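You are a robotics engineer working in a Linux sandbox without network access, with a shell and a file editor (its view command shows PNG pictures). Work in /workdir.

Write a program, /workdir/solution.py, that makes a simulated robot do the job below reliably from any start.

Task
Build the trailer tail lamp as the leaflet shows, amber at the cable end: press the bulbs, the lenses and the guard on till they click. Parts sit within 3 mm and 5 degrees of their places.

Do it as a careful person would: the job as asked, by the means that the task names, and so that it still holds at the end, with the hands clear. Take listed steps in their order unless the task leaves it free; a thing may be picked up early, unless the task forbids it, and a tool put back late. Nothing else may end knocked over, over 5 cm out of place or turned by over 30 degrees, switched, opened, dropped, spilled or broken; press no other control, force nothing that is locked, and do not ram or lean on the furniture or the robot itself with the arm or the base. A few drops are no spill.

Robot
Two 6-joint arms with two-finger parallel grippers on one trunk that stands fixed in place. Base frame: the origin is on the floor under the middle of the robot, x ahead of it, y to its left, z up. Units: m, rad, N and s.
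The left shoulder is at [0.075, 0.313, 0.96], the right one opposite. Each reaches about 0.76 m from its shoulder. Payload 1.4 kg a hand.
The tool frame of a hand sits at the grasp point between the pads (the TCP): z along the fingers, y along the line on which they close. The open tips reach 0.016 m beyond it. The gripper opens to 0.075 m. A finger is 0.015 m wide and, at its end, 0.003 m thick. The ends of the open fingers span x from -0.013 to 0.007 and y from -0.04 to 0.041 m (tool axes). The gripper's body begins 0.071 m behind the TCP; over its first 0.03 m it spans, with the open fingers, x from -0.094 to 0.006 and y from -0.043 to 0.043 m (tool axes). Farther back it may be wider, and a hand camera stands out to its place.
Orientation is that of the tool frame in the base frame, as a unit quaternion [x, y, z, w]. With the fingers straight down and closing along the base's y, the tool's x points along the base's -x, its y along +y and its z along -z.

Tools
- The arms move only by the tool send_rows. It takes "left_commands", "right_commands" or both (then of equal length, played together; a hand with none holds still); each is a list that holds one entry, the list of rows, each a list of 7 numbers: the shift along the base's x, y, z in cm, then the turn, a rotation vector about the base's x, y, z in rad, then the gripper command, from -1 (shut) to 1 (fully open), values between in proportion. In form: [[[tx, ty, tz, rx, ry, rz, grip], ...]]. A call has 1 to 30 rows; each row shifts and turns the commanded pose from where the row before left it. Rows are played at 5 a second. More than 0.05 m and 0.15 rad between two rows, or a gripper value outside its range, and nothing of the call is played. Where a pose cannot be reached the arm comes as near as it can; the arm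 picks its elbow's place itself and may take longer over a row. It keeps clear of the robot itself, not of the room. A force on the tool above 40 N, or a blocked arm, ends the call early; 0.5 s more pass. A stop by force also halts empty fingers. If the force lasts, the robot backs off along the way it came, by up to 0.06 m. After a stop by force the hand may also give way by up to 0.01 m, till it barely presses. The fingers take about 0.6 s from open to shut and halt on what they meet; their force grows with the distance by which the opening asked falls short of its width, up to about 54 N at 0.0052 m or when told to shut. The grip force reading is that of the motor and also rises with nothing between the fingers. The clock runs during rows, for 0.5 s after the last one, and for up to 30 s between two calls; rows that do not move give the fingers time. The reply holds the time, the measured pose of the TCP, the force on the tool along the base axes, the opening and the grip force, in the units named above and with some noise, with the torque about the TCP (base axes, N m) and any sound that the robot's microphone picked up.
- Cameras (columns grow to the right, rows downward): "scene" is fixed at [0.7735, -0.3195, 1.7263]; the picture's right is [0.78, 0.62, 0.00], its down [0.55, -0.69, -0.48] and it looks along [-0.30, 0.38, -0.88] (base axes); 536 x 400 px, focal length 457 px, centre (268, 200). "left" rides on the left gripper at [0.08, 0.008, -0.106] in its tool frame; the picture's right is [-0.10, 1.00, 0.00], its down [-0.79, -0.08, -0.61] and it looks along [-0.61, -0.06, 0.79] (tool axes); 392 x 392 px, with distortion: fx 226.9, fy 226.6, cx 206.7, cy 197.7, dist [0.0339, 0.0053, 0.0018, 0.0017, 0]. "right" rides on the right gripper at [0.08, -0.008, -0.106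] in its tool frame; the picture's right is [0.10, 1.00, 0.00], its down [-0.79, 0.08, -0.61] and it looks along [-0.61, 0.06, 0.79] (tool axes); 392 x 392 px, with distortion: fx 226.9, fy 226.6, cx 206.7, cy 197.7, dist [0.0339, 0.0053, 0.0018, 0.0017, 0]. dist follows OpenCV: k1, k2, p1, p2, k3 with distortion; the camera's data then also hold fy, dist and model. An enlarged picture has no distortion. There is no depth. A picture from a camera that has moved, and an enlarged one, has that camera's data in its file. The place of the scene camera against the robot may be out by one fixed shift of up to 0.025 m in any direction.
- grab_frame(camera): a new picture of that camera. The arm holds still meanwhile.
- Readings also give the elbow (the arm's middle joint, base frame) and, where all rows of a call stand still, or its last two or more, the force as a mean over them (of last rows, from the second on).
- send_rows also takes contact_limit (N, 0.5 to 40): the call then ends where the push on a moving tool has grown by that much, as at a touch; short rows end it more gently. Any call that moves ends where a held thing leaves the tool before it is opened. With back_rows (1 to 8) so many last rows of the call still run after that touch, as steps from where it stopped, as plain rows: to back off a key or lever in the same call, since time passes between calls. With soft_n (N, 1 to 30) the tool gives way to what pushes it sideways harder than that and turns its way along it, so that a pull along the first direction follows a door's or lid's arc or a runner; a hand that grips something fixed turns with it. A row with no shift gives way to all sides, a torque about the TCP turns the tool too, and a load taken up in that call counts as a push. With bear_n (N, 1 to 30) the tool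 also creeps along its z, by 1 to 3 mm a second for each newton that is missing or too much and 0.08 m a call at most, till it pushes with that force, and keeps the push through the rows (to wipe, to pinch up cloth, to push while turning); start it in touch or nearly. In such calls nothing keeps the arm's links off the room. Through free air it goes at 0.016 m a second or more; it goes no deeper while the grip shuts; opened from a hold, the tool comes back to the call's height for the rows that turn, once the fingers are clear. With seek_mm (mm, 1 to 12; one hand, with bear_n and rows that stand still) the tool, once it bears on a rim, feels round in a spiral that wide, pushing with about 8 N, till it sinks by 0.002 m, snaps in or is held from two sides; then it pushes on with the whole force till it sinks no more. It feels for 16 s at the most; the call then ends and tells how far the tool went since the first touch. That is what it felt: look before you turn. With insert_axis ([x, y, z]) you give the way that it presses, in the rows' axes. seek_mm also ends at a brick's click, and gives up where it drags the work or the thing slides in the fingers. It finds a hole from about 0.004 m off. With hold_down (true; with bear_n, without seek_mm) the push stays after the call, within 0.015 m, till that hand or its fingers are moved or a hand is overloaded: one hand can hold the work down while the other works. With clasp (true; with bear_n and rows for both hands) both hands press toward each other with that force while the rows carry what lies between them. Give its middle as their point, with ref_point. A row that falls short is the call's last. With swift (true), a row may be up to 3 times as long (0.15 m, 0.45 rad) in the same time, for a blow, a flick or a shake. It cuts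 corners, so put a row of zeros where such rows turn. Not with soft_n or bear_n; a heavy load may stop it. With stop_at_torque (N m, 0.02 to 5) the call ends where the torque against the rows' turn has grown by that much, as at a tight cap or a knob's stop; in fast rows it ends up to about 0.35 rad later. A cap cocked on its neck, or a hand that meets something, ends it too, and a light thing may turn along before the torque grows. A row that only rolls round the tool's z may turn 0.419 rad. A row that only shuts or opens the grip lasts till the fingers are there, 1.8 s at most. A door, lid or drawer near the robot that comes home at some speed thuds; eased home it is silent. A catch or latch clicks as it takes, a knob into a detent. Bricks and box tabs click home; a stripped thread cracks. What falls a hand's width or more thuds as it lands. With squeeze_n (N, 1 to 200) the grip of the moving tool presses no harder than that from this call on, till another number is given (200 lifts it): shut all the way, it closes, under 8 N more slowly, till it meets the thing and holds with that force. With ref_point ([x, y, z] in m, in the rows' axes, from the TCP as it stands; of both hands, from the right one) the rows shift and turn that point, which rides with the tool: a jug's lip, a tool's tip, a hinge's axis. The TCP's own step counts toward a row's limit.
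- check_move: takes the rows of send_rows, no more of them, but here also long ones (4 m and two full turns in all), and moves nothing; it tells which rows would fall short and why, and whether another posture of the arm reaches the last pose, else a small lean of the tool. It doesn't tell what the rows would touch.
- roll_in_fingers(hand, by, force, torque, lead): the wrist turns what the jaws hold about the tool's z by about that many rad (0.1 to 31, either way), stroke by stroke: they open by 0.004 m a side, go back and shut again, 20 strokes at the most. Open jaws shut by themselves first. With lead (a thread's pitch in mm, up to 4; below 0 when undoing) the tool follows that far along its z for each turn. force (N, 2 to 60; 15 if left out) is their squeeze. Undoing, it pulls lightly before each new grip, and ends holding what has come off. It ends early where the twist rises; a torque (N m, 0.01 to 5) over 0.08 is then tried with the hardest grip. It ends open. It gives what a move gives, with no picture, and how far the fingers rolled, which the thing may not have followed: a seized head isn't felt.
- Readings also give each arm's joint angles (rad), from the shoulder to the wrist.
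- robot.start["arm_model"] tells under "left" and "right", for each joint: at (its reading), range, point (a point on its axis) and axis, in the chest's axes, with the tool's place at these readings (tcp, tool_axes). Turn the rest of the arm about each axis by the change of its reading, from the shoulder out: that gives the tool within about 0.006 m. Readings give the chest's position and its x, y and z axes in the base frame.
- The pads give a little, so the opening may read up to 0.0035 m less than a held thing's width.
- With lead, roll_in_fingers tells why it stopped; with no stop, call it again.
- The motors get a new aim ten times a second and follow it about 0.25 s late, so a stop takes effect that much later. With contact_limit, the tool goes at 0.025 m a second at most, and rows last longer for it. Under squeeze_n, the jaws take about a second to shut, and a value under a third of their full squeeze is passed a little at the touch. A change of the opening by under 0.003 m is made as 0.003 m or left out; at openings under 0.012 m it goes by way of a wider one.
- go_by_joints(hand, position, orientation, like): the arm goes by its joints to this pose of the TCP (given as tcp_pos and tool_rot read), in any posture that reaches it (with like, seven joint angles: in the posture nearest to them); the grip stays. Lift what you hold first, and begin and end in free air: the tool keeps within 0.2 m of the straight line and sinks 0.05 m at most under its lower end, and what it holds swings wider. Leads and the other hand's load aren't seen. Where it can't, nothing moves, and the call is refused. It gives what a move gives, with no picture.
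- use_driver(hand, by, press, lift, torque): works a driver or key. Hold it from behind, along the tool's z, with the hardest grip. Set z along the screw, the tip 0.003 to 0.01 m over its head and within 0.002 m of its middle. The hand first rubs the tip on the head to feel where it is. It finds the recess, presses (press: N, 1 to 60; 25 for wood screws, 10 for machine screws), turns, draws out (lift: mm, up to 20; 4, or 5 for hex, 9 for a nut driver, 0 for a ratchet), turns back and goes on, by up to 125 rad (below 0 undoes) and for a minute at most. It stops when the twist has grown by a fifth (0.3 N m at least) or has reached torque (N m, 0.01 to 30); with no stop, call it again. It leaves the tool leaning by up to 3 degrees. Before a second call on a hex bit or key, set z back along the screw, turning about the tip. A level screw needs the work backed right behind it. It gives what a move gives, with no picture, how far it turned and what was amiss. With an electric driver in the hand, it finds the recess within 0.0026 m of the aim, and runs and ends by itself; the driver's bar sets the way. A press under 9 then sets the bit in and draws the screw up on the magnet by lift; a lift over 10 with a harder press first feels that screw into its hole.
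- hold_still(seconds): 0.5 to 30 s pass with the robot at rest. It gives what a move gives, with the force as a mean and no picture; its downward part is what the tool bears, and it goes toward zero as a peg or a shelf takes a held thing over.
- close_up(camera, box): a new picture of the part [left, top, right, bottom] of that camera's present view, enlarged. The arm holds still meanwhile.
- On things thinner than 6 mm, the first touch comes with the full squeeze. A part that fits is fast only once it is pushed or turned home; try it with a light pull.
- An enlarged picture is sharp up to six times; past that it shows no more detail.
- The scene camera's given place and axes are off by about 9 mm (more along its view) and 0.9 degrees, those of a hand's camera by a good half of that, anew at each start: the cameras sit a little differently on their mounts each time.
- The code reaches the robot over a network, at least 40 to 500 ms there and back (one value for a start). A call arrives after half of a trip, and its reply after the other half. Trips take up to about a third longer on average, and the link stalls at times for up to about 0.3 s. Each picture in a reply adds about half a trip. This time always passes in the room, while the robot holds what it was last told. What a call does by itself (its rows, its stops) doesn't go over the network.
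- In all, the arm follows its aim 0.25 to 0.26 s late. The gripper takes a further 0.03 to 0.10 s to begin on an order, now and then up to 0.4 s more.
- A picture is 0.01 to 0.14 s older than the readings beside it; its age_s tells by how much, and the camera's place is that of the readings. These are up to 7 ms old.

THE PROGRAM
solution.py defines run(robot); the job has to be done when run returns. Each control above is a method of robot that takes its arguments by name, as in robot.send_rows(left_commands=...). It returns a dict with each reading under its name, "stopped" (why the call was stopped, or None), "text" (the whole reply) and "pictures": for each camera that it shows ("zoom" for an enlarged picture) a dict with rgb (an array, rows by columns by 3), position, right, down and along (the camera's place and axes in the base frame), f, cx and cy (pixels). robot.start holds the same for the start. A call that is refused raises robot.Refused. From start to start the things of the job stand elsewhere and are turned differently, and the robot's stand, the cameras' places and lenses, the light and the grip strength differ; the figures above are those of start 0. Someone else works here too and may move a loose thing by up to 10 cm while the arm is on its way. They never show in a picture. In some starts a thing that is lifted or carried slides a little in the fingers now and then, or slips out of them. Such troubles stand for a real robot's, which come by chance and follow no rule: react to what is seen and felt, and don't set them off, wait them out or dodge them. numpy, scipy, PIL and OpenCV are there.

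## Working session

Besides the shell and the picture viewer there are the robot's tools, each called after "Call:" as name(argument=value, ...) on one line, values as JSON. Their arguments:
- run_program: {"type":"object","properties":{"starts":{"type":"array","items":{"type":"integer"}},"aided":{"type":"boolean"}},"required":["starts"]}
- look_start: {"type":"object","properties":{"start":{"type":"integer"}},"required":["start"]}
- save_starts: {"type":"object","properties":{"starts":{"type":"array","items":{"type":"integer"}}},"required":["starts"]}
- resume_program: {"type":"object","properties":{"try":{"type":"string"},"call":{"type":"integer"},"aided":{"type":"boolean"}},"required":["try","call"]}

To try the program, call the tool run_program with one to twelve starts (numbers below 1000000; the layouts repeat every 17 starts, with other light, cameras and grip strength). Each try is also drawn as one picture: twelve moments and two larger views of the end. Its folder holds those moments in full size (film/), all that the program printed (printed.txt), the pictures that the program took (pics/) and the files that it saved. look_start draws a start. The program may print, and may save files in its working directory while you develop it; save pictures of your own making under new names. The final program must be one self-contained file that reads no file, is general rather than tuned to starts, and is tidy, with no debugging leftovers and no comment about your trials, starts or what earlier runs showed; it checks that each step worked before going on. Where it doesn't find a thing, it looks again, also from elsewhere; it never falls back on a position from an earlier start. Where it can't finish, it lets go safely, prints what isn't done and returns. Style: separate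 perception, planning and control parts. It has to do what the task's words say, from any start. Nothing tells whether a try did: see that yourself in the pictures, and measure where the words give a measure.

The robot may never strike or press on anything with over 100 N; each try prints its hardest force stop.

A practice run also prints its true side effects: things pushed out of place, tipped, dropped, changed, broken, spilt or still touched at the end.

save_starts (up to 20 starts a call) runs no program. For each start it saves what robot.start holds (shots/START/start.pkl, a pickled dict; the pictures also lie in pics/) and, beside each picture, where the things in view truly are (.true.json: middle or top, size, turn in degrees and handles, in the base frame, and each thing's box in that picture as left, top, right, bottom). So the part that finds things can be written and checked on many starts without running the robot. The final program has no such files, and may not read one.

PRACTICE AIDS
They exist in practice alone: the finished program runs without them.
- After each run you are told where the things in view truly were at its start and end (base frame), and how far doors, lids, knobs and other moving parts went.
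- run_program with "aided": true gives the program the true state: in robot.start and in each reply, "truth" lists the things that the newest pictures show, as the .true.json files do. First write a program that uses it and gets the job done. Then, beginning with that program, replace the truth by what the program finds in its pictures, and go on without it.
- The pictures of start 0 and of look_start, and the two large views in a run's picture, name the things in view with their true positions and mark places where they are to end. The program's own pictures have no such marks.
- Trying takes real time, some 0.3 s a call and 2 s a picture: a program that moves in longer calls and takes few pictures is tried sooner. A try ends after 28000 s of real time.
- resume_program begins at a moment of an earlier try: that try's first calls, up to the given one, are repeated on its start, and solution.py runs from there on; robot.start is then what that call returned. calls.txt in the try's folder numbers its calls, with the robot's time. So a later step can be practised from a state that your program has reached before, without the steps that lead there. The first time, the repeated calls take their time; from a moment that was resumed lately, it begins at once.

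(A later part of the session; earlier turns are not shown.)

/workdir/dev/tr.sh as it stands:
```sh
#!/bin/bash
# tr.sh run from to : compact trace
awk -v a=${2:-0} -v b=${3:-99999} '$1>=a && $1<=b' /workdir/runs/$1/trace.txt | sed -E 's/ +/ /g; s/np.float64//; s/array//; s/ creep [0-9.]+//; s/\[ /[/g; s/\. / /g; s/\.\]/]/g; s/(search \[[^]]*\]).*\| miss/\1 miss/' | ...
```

```bash
cd /workdir; cat src/p3d_bench.py
```

```text
# ======================================================================================================
# Perception, 3: finding the things on the bench
# ======================================================================================================

# How many there are of each kind and colour; each kind is sought before those that it may hide.
STOCK = {(LEAFLET, ""): 1, (GUARD, ""): 1, (LENS, "amber"): 1, (LENS, "red"): 2, (LENS, "clear"): 1,
         (REFLECTOR, ""): 4, (BLOCK, ""): 1, (BULB, "amber"): 1, (BULB, "clear"): 3}
SURE = 0.67     # a find of less quality may be a mistake
SEARCH_GRID = np.array([*itertools.product(np.arange(0.18, 0.83, 0.04), np.arange(-0.76, 0.77, 0.04), [BENCH_Z + 0.02])])


@dataclass(eq=False)
class Thing:
    shape: Shape
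    pose: np.ndarray
    colour: str = ""
    quality: float = 0.0    # of the best fit so far
    detail: float = 0.0     # pixels per metre in the picture that gave its pose

    @property
    def middle(self):
        return apply(self.pose, self.shape.middle)

    @property
    def solids(self):
        return [solid.placed(self.pose) for solid in self.shape.solids]

    @property
    def is_aloft(self):
        return at_rest(self.shape, self.pose) is self.pose

    def sits_on(self, seat):
        return self.pose[2, 2] > 0.99 and gap(self.pose, seat)[0] < 0.008


def paint_at(view, points, percentile=50):
    """The logarithms of red, green and blue at these points."""
    pixels = np.clip(np.round(view.project(points)).astype(int), 0, view.size - 1)
    return np.percentile(np.log(view.rgb[pixels[:, 1], pixels[:, 0]] + 20.0), percentile, axis=0)


def colour_of(view, shape, m):
    if shape not in (LENS, BULB):
        return ""
    points = apply(m, shape.middle + 0.55 * shape.RADIUS * CORNERS)
    if shape is BULB:   # its brass cap may stand before the glass, or shine through it
        points = np.r_[points, apply(m, 0.85 * shape.RADIUS * CORNERS)]
        points = points[~shape.solids[0].placed(m).hides(1.5 * points - 0.5 * view.eye, view.eye)]
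    red, green, blue = paint_at(view, points)
    return "clear" if red - blue < 0.9 else "red" if green - blue < 0.35 * (red - blue) else "amber"


def find_housing(view, centre, radius, mounted=(), hints=()):
    """The housing's best fit within radius of centre. Its blue cable tells which way round it lies.

    mounted: the bodies on it, in its own frame. hints: poses near which it is likely to be.
    """
    def tried(m, reach=0.015, swing=0.06):
        fit = best_fit(view, HOUSING, m @ pose(rot_z(np.arange(-swing, swing + 0.01, 0.03))), reach,
                       [0.03, 0.03, 0.02, 0.05, 0.05, 0.1], [solid.placed(m) for solid in mounted])
        cable = apply(fit.pose, HOUSING.CABLE)
        red, _, blue = paint_at(view, cable)
        fit.quality += 0.2 * (blue - red > 0.3 and view.shows(cable).all())
        return fit

    def rank(fit):
        """The wells are all alike, so a fit that has some of them outside the picture may be off by whole wells."""
        outline = apply(fit.pose, HOUSING.outline(apply(inverse(fit.pose), view.eye))[:, :3])
        return fit.quality + 0.5 * view.shows(outline).mean() + 0.05 * any(gap(fit.pose, hint)[0] < 0.01 for hint in hints)

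    guesses = match_plan(view, HOUSING.plans[0], centre, radius, HOUSING.yaws, 5)
    fits = [tried(guess @ rest) for guess in guesses for rest in HOUSING.rests] + [tried(hint, 0.05, 0.3) for hint in hints]
    if fits:
        best = max(fits, key=lambda fit: fit.quality)
        fits += [tried(best.pose @ pose(at=(wells * HOUSING.PITCH, 0, 0))) for wells in range(-3, 4)]
    return max((fit for fit in fits if fit.quality > HOUSING.least_quality), key=rank, default=None)


def count_wells(views, fits):
    """The housing's fits in several views, all shifted by that number of whole wells which suits the views best."""
    def shifted_fits(wells):
        return [best_fit(view, HOUSING, [fit.pose @ pose(at=(wells * HOUSING.PITCH, 0, 0))], 0.004, [0.02] * 3 + [0.08] * 3)
                for view, fit in zip(views, fits)]

    return max([fits, *map(shifted_fits, (-2, -1, 1, 2))], key=lambda each: sum(fit.quality for fit in each))


def seen_as(view, shape, fit):
    return Thing(shape, fit.pose, colour_of(view, shape, fit.pose), fit.quality, view.detail(apply(fit.pose, shape.middle)))


def under_sight(view, shape, guess, height, rests):
    """A shape's poses in these rests, each with its middle on the line of sight to a point this high over a guess."""
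    poses = guess @ np.array(rests)
    middles = apply(poses, shape.middle)
    return shifted(poses, view.at_height(view.project(guess[:3, 3] + UP * height), middles[:, 2:]) - middles)


def parts_in_well(view, shape, seat, solids):
    """For each way in which a part may lie in a well, the one that best explains what is seen at a seat."""
    return [seen_as(view, shape, best_fit(view, shape, seat @ way, 0.002, [0.001] * 3 + [0.03] * 3, solids)) for way in shape.in_well]


def shows_socket(view, seat):
    """Whether the white ring of a bulb's socket is seen all round, as it is only in an empty well."""
    rings = np.array([ring(radius, HOUSING.SOCKET_TOP - BULB.seat, 24)[:, :3] for radius in (0.0062, 0.0095, 0.013)])
    for nudge in itertools.product((-0.0008, 0, 0.0008), (-0.0008, 0, 0.0008), [0]):
        inside, top, outside = view.sample("grey", view.project(apply(seat, rings + nudge)))
        weakest, usual = np.percentile(top - (inside + outside) / 2, (8, 80))
        if weakest > max(0.04, 0.25 * usual):
            return True
    return False


def is_even(view, lens):
    """Whether nothing dark shows where a lens seems to be."""
    points = apply(lens.pose, LENS.middle + 0.013 * np.array([*itertools.product((-1, -0.5, 0, 0.5, 1), repeat=3)]))
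    return paint_at(view, points)[0] - paint_at(view, points, 8)[0] < 0.4


def crossing(views, points):
    """The place nearest to the lines of sight from each view to its point."""
    across = np.array([1.002 * np.eye(3) - np.outer(*[unit(point - view.eye)] * 2) for view, point in zip(views, points)])
    return np.linalg.solve(across.sum(0), turned(across, np.array(points)).sum(0))


def part_in_hand(view, shape, expected, tcp, firm, solids):
    """The fit of a held part, and whether that is plainly not where it was expected."""
    jaws, play = (tcp, 0.0004) if firm else (None, 0.003)
    if firm:    # its middle is midway between the pads
        expected = shifted(expected, -apply(inverse(tcp) @ expected, shape.middle)[1] * tcp[:3, 1])
    fit = best_fit(view, shape, [expected], 0, [0.0015, min(play, 0.0015), 0.0015] + [0.03] * 3, solids, 0.0007, 0, jaws)
    enough = 0.65
    if fit.support < 0.8:
        slides = [pose(rot_y(turn), (0, 0, depth)) for depth in (-0.004, 0, 0.005) for turn in np.linspace(-0.3, 0.3, 9)]
        starts = tcp @ np.array(slides) @ inverse(tcp) @ expected
        slid = best_fit(view, shape, starts, 0.008, [0.003, play, 0.003] + [0.06] * 3, solids, 0.0007, 0.1, jaws)
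        before, after = (len(outline_in(view, shape, each.pose, solids)[0]) for each in (fit, slid))
        if slid.support * min(1, 1.2 * after / max(before, 1)) > fit.support + 0.12:    # few edges are easily matched
            fit, enough = slid, np.clip(fit.support + 0.2, 0.55, enough)
    return fit, fit.support > enough and outline_shift(view, shape, fit.pose, expected, solids) > 0.0005


def at_rest(shape, m):
    """The nearest pose in which a shape can lie still on the bench, unless it lies on something else."""
    rest = min(itertools.chain(shape.rests, *shape.falls), key=lambda rest: abs(rest[2, 2] - m[2, 2]))
    axis = unit(m[:3, 2] * (1, 1, 0)) * np.hypot(*rest[:2, 2]) + UP * rest[2, 2]
    rested = pose(turn_between(m[:3, 2], axis) @ m[:3, :3], (*m[:2, 3], BENCH_Z + rest[2, 3]))
    return rested if (apply(m, shape.feet) - apply(rested, shape.feet))[:, 2].max() < 0.011 else m


class Bench:
    """What is known of the things on the bench."""

    def __init__(self):
        self.housing = None
        self.loose = []     # also the leaflet and the block
        self.fitted = []    # parts on the housing, each with its pose in the housing's frame
        self.lost = []      # parts that are no longer where they were last known to be
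        self.phantoms = []  # finds that a closer look did not bear out
        self.ground = []    # points at which things have been seen to lie
        self.looks = np.zeros(len(SEARCH_GRID))     # how well each place has been searched
        self.searches = 0   # since the last loss; the more there were, the likelier it is that the part has fallen over

    def stock(self, shape, colour=None):
        return [thing for thing in self.loose if thing.shape is shape and colour in (None, thing.colour)]

    def wanted(self, shape, colour):
        return STOCK.get((shape, colour), 0) - sum((p.shape, p.colour) == (shape, colour) for p, _ in self.fitted)

    def missing(self, least_quality=0.0):
        return [kind for kind in STOCK if sum(thing.quality >= least_quality for thing in self.stock(*kind)) < self.wanted(*kind)]

    def is_lost(self, shape):
        return any(part.shape is shape for part in self.lost)

    def things(self, but=()):
        return [thing for thing in [self.housing, *self.loose, *(part for part, _ in self.fitted)] if thing not in but]

    def solids(self, but=()):
        return [solid for thing in self.things(but) for solid in thing.solids]

    def screens(self, part):
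        """The solids that may hide a part. In a well, those that it is nested with do not."""
        nest = [thing for thing, _ in self.fitted if part.shape.in_well and flat_distance(thing.middle, part.middle) < 0.025]
        return self.solids(but=[part, *nest])

    def bulk(self, but=()):
        return [solid.placed(thing.pose) for thing in self.things(but) for solid in thing.shape.bulk]

    def parts_near(self, point, distance):
        return [thing for thing in self.loose if thing.shape not in (LEAFLET, BLOCK)
                and flat_distance(apply(thing.pose, thing.shape.points), point).min() < distance]

    def beyond_ground(self, points):
        """How far points are outside the part of the bench on which things have been seen to lie."""
        hull = ConvexHull([self.housing.middle[:2], *self.ground], qhull_options="QJ").equations
        return (points[..., :2] @ hull[:, :2].T + hull[:, 2]).max(-1)

    def mounted(self):
        return [solid.placed(seat) for part, seat in self.fitted for solid in part.shape.solids]

    def move_housing(self, m):
        self.housing = Thing(HOUSING, on_bench(*m[:2, 3], heading(m[:3, 0])))
        for part, seat in self.fitted:
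            part.pose = self.housing.pose @ seat

    def lose(self, part, refuted=False):
        """Notes that a part has to be found anew. If a bulb was mistaken, so may the block have been."""
        self.loose = [thing for thing in self.loose if thing is not part]
        self.searches = 0
        if refuted:
            self.phantoms.append(part)
            self.doubt(self.stock(BLOCK) if part.shape is BULB else [])
        if part.quality >= SURE or not refuted:
            self.lost.append(part)
            self.looks[:] = 0

    def doubt(self, things):
        """Notes that things may no longer be where they were. Till they are seen again, the hands still keep off them."""
        for thing in things:
            thing.quality = 0.0
            self.looks[flat_distance(SEARCH_GRID, thing.middle) < 0.15] = 0
        self.lost += things

    def search(self, view, centre, radius, robot_solids):
        """Takes in what a view shows, within radius of centre, of the kinds that are missing or in doubt."""
        for shape in dict.fromkeys(shape for shape, _ in self.missing(SURE)):
            if shape is BULB and not self.stock(BLOCK):
                continue
            view.known_edges.clear()    # they take much memory
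            solids = robot_solids + self.solids(but=self.stock(shape))
            hiding = robot_solids if shape is GUARD else solids
            for plan in shape.plans:
                for guess in match_plan(view, plan, centre, radius, shape.yaws, shape.guesses, hiding):
                    finds = [self.try_guess(view, shape, solids, *way) for way in self.rests_at(view, shape, guess, plan.height)]
                    self.take_in(view, max(finds, key=lambda find: find.quality))
        seen = (np.linalg.norm(SEARCH_GRID - centre, axis=1) < radius) & view.shows(SEARCH_GRID, self.solids())
        for offset in rot_z(circle(4)) @ (0.03, 0, 0):
            seen &= view.shows(SEARCH_GRID + offset, robot_solids, border=10)
        self.looks += seen * np.minimum(1, view.detail(SEARCH_GRID) / 900) ** 2
        self.searches += 1
        self.lost = [part for part in self.lost if any(shape is part.shape for shape, _ in self.missing(SURE))]

    def search_tops(self, views, shape, centre):
        """Takes in the part on the housing or the block on which several views agree best."""
        fits = [self.refit_housing(view, []) for view in views]
        for view, fit in zip(views, fits):
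            view.locate(self.housing.pose @ inverse(fit.pose) @ view.pose if fit.support > 0.55 else view.pose)
        finds = [self.cross_check(views, found) for view in views for found in self.on_tops(view, shape, centre) if found.quality > 0.5]
        best = max(finds, key=lambda found: found.quality + 0.04 * any(map(found.sits_on, self.free_seats(shape))), default=None)
        if best and best.quality > 0.64:
            self.take_in(views[0], best)

    def free_seats(self, shape):
        taken = sum(part.shape is shape for part, _ in self.fitted)
        return [self.housing.pose @ pose(at=(x, 0, shape.seat)) for x in HOUSING.WELLS[taken:]]

    def tops(self):
        return [self.housing, *self.stock(BLOCK)]

    def is_over_tops(self, point):
        return any(thing.solids[0].holds(point, 0.03) for thing in self.tops())

    def clashes(self, found):
        """Whether a find reaches into the housing's plate or the block, or is a part that is known already."""
        points = apply(found.pose, found.shape.points)
        return (any(body.holds(point, -0.004) for thing in self.tops() for body in thing.solids[:1] for point in points)
                or any(flat_distance(thing.middle, found.middle) < 0.7 * found.shape.size
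                       for thing in self.things() if thing.shape is found.shape and thing.quality >= SURE))

    def on_tops(self, view, shape, centre):
        """What one view suggests of parts of this shape that lie in wells, or any way up on the housing or the block."""
        for seat in self.free_seats(shape):
            yield from parts_in_well(view, shape, seat, self.screens(Thing(shape, seat)))
        for plan in shape.plans:
            guesses = [guess for guess in match_plan(view, plan, centre, 0.2, shape.yaws, 30) if self.is_over_tops(guess[:3, 3])]
            for guess, way in itertools.product(guesses[:10], shape.perches):
                starts = under_sight(view, shape, guess, plan.height, way)
                solids = self.screens(Thing(shape, starts[0]))
                yield seen_as(view, shape, best_fit(view, shape, starts, 0.013, [0.02, 0.02, 0.008] + [0.15] * 3, solids))

    def cross_check(self, views, found):
        """A find, placed and rated by all the views that show it. Among the housing's many edges, one view proves little."""
        def fits_near(m, reach):
            return [seen_as(view, shape, best_fit(view, shape, [m], reach, [reach] * 3 + [0.06] * 3, solids)) for view in views]

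        shape, solids = found.shape, self.screens(found)
        top = found.middle + shape.RADIUS * (0.6 * UP + 0.3 * CORNERS)
        views = [view for view in views if view.shows(top, solids).mean() > 0.7]
        if len(views) < 2:
            return Thing(shape, found.pose)
        middle = crossing(views, [each.middle for each in fits_near(found.pose, 0.2 * shape.size)])
        found.pose = shifted(found.pose, middle - found.middle)
        if self.clashes(found):
            return Thing(shape, found.pose)
        found.quality = self.credit(found) * np.mean([each.quality * (0.6 if shape is LENS and not is_even(view, each) else 1)
                                                      for view, each in zip(views, fits_near(found.pose, 0.001))])
        for seat in self.free_seats(BULB) if shape is BULB else ():
            if flat_distance(seat[:3, 3], found.middle) < 0.025:
                found.quality *= 0 if any(shows_socket(view, seat) for view in views) else 1.15
        return found

    def refit_housing(self, view, solids):
        """The housing's fit close to where it is known to be, behind these and the known solids."""
        return best_fit(view, HOUSING, [self.housing.pose], 0.012, [0.005] * 3 + [0.02] * 3, solids + self.solids(but=[self.housing]))

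    def rests_at(self, view, shape, guess, height):
        """The ways in which a shape may lie where its plan was matched: stacks of poses, each with its odds."""
        if len(shape.yaws) > 1:
            poses = guess @ pose(rot_z(np.linspace(-0.02, 0.02, 9) / shape.size))
        else:
            poses = under_sight(view, shape, guess, height, shape.rests)
        if shape is BULB:
            x, y, _ = apply(inverse(self.stock(BLOCK)[0].pose), poses[0, :3, 3])
            poses = poses[:1] if np.hypot(np.subtract(Block.HOLES, x), y).min() < 0.009 else poses[1:]
        if not self.is_lost(shape):
            return [(poses, 1)]
        ways = [(way, min(0.92, 0.76 + 0.04 * self.searches)) for way in shape.falls]
        below = apply(guess, np.linspace(shape.feet[0], shape.feet[-1], 9))
        if shape is GUARD and any(solid.holds(point, 0.04) for solid in self.solids(but=self.stock(GUARD)) for point in below):
            ways += [(way, 0.95) for way in GUARD.perches]
        return [(poses, 1), *((under_sight(view, shape, guess, height, way), odds) for way, odds in ways)]

    def try_guess(self, view, shape, solids, starts, odds):
        spread = [0.02, 0.02, shape.height_doubt, 0.02, 0.02, 0.3]
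        found = seen_as(view, shape, best_fit(view, shape, starts, 0.01 + 0.08 * shape.size, spread, solids))
        found.pose = at_rest(shape, found.pose)
        found.quality *= odds * self.credit(found)
        if shape.size < 0.05 and any(solid.holds(found.middle, 0.3 * shape.size) for solid in solids):
            found.quality *= 0.6
        return found

    def credit(self, found):
        """A find counts for less if one like it has been refuted."""
        alike = [other for other in self.phantoms if other.shape is found.shape and other.pose[:3, 2] @ found.pose[:3, 2] > 0.8]
        return 0.8 if any(np.linalg.norm(other.middle - found.middle) < 0.5 * found.shape.size for other in alike) else 1.0

    def take_in(self, view, found):
        """Adds a find that is good enough, unless a better one of the same thing or enough of its kind are known."""
        shape, sight = found.shape, unit(found.middle - view.eye)
        if found.quality < shape.least_quality:
            return
        if found.quality >= SURE:
            self.ground += list(apply(found.pose, shape.feet)[:, :2])
        for known in self.stock(shape):
            if np.linalg.norm(np.cross(known.middle - found.middle, sight)) < 0.7 * shape.size:
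                if found.detail * found.quality ** 2 > known.detail * known.quality ** 2:
                    self.loose[self.loose.index(known)] = found
                found.quality = known.quality = max(found.quality, known.quality)
                return
        self.loose.append(found)
        rivals = self.stock(shape, found.colour)
        if len(rivals) > self.wanted(shape, found.colour):
            self.loose.remove(min(rivals, key=lambda thing: thing.quality))
```

```bash
cd /workdir/dev; export OMP_NUM_THREADS=1; cat sh.py; cat ck.py; cat logs.py; grep -h "TRUTH" ../runs/05*/trace.txt | grep -o "lens', \[[^]]*\], 'tilt', [0-9]*" | awk '{print $NF}' | sort -n | uniq -c; python3 sh.py 057_start109 4 0.7 644 649 654 658 676 687
```

```text
"sh.py run cols scale call... : pictures of these calls with fits drawn"
from logs import *
run=sys.argv[1];L=load(run);ims=[]
for c in sys.argv[4:]:
    r=run=c.split(":")[0] if ":" in c else run
    if ':' in c: r,c=c.split(':');L=load(r)
    es=[e for e in L if e['call']==int(c)]
    if not es: im=pic(r,numbers(r)[int(c)])['rgb'][...,::-1].copy()
    else:
        e=es[-1];v=view_at(r,e);k=2 if v.size[0]<500 else 1
        if 'search' in e:
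            im=draw(v,None,None,k)
            for n,m in e['things']: draw(v,SH[n],m,k,im=im)
        else: im=draw(v,SH[e['shape']],e['fit'],k,solids=solids_at(e) if not e['held'] or e['shape']=='housing' else ())
    im=cv2.resize(im,(784,784*im.shape[0]//im.shape[1]),interpolation=cv2.INTER_AREA);cv2.putText(im,c,(8,30),0,1,(0,255,255),2);ims.append(im)
mont(ims,'/workdir/v/a.png',int(sys.argv[2]),float(sys.argv[3]))
from logs import *
import solution as S, base64, zlib, io
class _R: n=0; start=None; truth=None; last={'time_s':0}
def ck(run,call):
    S._S['robot']=_R(); S._S['quiet']=1; S._say=lambda *a:None; S._say0=lambda *a:None
    f,_R.start,_=S._U(io.BytesIO(zlib.decompress(base64.b64decode(open(f'/workdir/runs/{run}/ck/{call}').read())))).load(); S._S['scout']=f.scout; return f
from lib import *
import json
def pic(run,n):
    f=glob.glob(f'/workdir/runs/{run}/pics/{n:03d}_*.json')[0]
    d=json.load(open(f));d['rgb']=cv2.imread(f[:-4]+'png')[...,::-1];return d
_idx={}
def numbers(run):
    "call number -> picture number"
    if run not in _idx:
        p=sorted({int(os.path.basename(f).split('_')[0]) for f in glob.glob(f'/workdir/runs/{run}/pics/*.json')}-{0})
        c=[int(l.split()[0]) for l in open(f'/workdir/runs/{run}/calls.txt') if l.split()[-1] in('close_up','grab_frame')]
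        _idx[run]=dict(zip(c[len(c)-len(p):],p))
    return _idx[run]
SH={s.name:s for s in (HOUSING,BLOCK,LEAFLET,REFLECTOR,LENS,BULB,GUARD)}
def view_at(run,e,tiles=None):
    N=numbers(run);tiles=tiles or ((4 if e.get('shape')=='guard' and e['cam']!='scene' and run>'042' and all(e['call']-k in N for k in range(4)) else 1) if 'search' not in e else 9 if e['cam']=='scene' else 4)
    if e['call'] not in N: return None
    ps=[pic(run,N[e['call']-k]) for k in range(tiles)][::-1]
    v=View(stitch(ps) if tiles>1 else ps[0]);v.locate(e['eye']);v.blinds=[Solid(*b) for b in e['blinds']];return v
def solids_at(e,but=None):
    return [s for n,m in e['things'] if not(n==e.get('shape') and gap(m,e['fit'])[0]<.02) for s in Thing(SH[n],m).solids]
     25 0
      1 10
      1 13
      1 14
      1 73
      1 111
      1 180
```

```bash
cd /workdir; W=170 dev/tr.sh 057_start118 814 1010 | grep -v "fit " | head -60;  W=170 dev/tr.sh 057_start115 84 200 | grep -v "fit " | head -30; W=170 dev/tr.sh 057_start115 445 620 | head -40
```

```text
 814 INJECT lens [578.5 -72.6 848.2] housing [367.1 51.8] w 0.0
 814 TRUTH [('amber lens', [0.331, 0.13, 0.785], 'tilt', 0), ('red lens', [0.584, -0.16, 0.769], 'tilt', 111), ('red lens', [0.376, 0.08, 0.785], 'tilt', 0)]
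 814 !!! SETBACK the right arm was stopped: the held thing left the tool
 814 !!! LOST lens [578.5 -72.6 848.2]
 820 search [580 -77 760] miss ['lensred'] cpu 3
 835 tops 3 [] cpu 26
 841 search [438 -115 760] miss ['lensred'] cpu 4
 847 search [740 -41 760] miss ['lensred'] cpu 4
 855 search [499 122 760] miss ['lensred'] cpu 3
 866 search [367 52 760] miss ['lensred'] cpu 7
 872 search [426 -31 760] miss ['lensred'] cpu 4
 877 search [428 -32 760] miss ['lensred'] cpu 3
 883 search [664 -440 760] miss ['lensred'] cpu 4
 891 search [476 280 760] miss ['lensred'] cpu 3
 899 search [519 -412 760] miss ['lensred'] cpu 4
 904 search [748 -31 760] miss ['lensred'] cpu 4
 912 search [770 385 760] miss ['lensred'] cpu 1
 917 search [753 404 760] miss ['lensred'] cpu 0
 922 search [746 433 760] miss ['lensred'] cpu 0
 922 FETCH None
 922 DRAG None
 922 CLEAR None
 922 !!! SETBACK no lens for this place can be taken
 930 search [374 -357 760] miss [] cpu 4
 951 tops 3 [] cpu 29
 956 search [740 -560 760] miss [] cpu 6
 956 FETCH None
 956 DRAG None
 956 CLEAR None
 959 FETCH right cost 2.0 tilt 54 az 30 at [579 -155 768] w 56
 962 FETCH right cost 2.0 tilt 54 az 30 at [576 -148 768] w 56
 970 miss 2.0/0.9 1.2/-1.5 1.1/0.7 0.3/0.5 |
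 973 miss 1.0/-0.3 0.6/-1.1 |
 973 FETCH right cost 2.0 tilt 54 az 22 at [575 -152 768] w 56
 979 miss 2.5/0.4 0.9/-0.4 |
 981 miss 0.7/-0.6 |
 984 miss v 3.2/-0.6 3.2/-0.6
 984 shut 55.2
 986 in hand [-0.6 0.6 -1.2 19.7 -43.5 7 ]
 986 PUT right cost 1.0 tilt -35 az -61 at [390 27 765] w 56
 989 scene guard 0.95 [-0.9 -3.4 1.4]
 991 in hand [-0.6 0.6 -1.2 19.7 -43.5 7 ]
 999 miss 0.8/6.3 0.4/5.3 1.4/4.7 1.0/4.7 1.1/4.4 1.1/4.0 1.2/3.6(2,-1,6N) |
 999 in hand [-0.6 0.6 -1.2 19.7 -43.5 7 ]
1001 miss v 1.8/21.3(0,-4,11N) 1.8/21.3(0,-4,11N)
1001 !!! SETBACK the lens did not go into its seat
1001 PUT right cost 2.1 tilt -35 az -51 at [390 27 765] w 56
1003 scene guard 0.96 [-0.8 -2.6 0.9]
1005 in hand [-3.1 1.4 -2.4 49.1 -16.5 25 ]
 84 INJECT reflector [528 -34.6 852.3] housing [518.6 -194.1] w 0.0006
 84 TRUTH [('reflector', [0.505, 0.016, 0.76], 'tilt', 26)]
 84 !!! SETBACK the left arm was stopped: the held thing left the tool
 84 !!! LOST reflector [528 -34.6 852.3]
 93 search [537 -39 760] miss ['reflector'] cpu 4
 109 tops 3 [] cpu 59
 117 search [533 -112 760] miss ['reflector'] cpu 4
 123 search [500 111 760] miss [] cpu 4
 131 search [345 -123 760] miss [] cpu 4
 155 tops 3 [] cpu 58
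 163 search [698 -168 760] miss [] cpu 4
 171 search [469 229 760] miss [] cpu 4
 171 FETCH left cost 0.2 tilt 42 az -42 at [620 157 740] w 46
 173 scene guard 0.89 [0 -0.1 -0.5]
 177 miss 0.7/2.0 |
 181 miss v 0.8/2.4 1.4/-1.0 1.4/-1.0
 181 shut 45.2
 183 in hand [4.3 0.3 -1.7 -1.6 11.8 -15.8]
 183 PUT left cost 0.0 tilt 42 az -60 at [520 -92 769] w 46
 185 scene guard 0.89 [0.1 -0 -0.6]
 187 in hand [4.3 0.3 -1.7 -1.6 11.8 -15.8]
 191 miss 1.8/2.1 0.8/0.0 0.3/-0.1 |
 191 in hand [4.3 0.3 -1.7 -1.6 11.8 -15.8]
 194 miss v 0.8/2.0 1.5/-1.5 1.5/-1.5
 194 in hand [4.3 0.3 -1.7 -1.6 11.8 -15.8]
 445 fit reflector sup 0.98 q 0.89 [-0.6 -0.9 0.8] [3 3 0]
 445 inspect True
 445 === FIT reflector 0.102 t=1245
 445 FETCH None
 445 CLEAR None
 445 !!! LOST reflector [937.5 -429 763 ]
 445 !!! SETBACK no reflector for this place can be taken
 453 search [336 -367 760] miss ['reflector'] cpu 5
 469 tops 3 [] cpu 51
 475 search [574 -477 760] miss ['reflector'] cpu 4
 484 search [261 122 760] miss [] cpu 5
 490 search [709 -83 760] miss [] cpu 5
 508 tops 3 [] cpu 58
 516 search [500 317 760] miss [] cpu 4
 523 search [266 -554 760] miss [] cpu 6
 523 FETCH None
 523 CLEAR None
 528 fit reflector sup 0.73 q 0.76 [0.4 21.1 0.3] [-0 1 -38]
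 528 fit reflector sup 0.44 q 0.44 [10.8 9 0.4] [-8 2 485]
 528 fit reflector sup 0.43 q 0.44 [18.1 9.7 1.1] [-5 -2 -564]
 528 fit reflector sup 0.75 q 0.71 [-0.1 21.9 0.4] [1 -14 -37]
 528 fit reflector sup 0.33 q 0.34 [17.4 6.7 0.4] [-2 1 482]
 528 fit reflector sup 0.33 q 0.34 [6.4 6.1 0.3] [-3 -1 -564]
 528 FETCH None
 528 CLEAR None
 531 fit reflector sup 0.26 q 0.46 [1.2 -1.2 -0.4] [-0 -0 -101]
 531 fit reflector sup 0.21 q 0.23 [6.4 -7.9 -0.4] [2 -0 535]
 531 fit reflector sup 0.16 q 0.21 [17.5 -7.8 0.6] [-1 -0 -526]
 531 fit reflector sup 0.48 q 0.52 [-0.4 8.9 -0.6] [0 -10 -2]
 531 fit reflector sup 0.22 q 0.27 [17 -10.6 0.6] [-1 0 473]
 531 fit reflector sup 0.22 q 0.27 [6.1 -10.9 0.4] [-1 -0 -578]
 531 !!! LOST reflector [306.1 445.2 763 ]
 531 !!! SETBACK the reflector is not where it was
 536 search [298 442 760] miss ['reflector'] cpu 5
 554 tops 3 [] cpu 53
 559 search [505 -197 760] miss ['reflector'] cpu 4
 564 search [504 -240 760] miss ['reflector'] cpu 4
 572 search [499 48 760] miss [] cpu 5
 577 search [378 396 760] miss [] cpu 5
 596 tops 3 [] cpu 53
```

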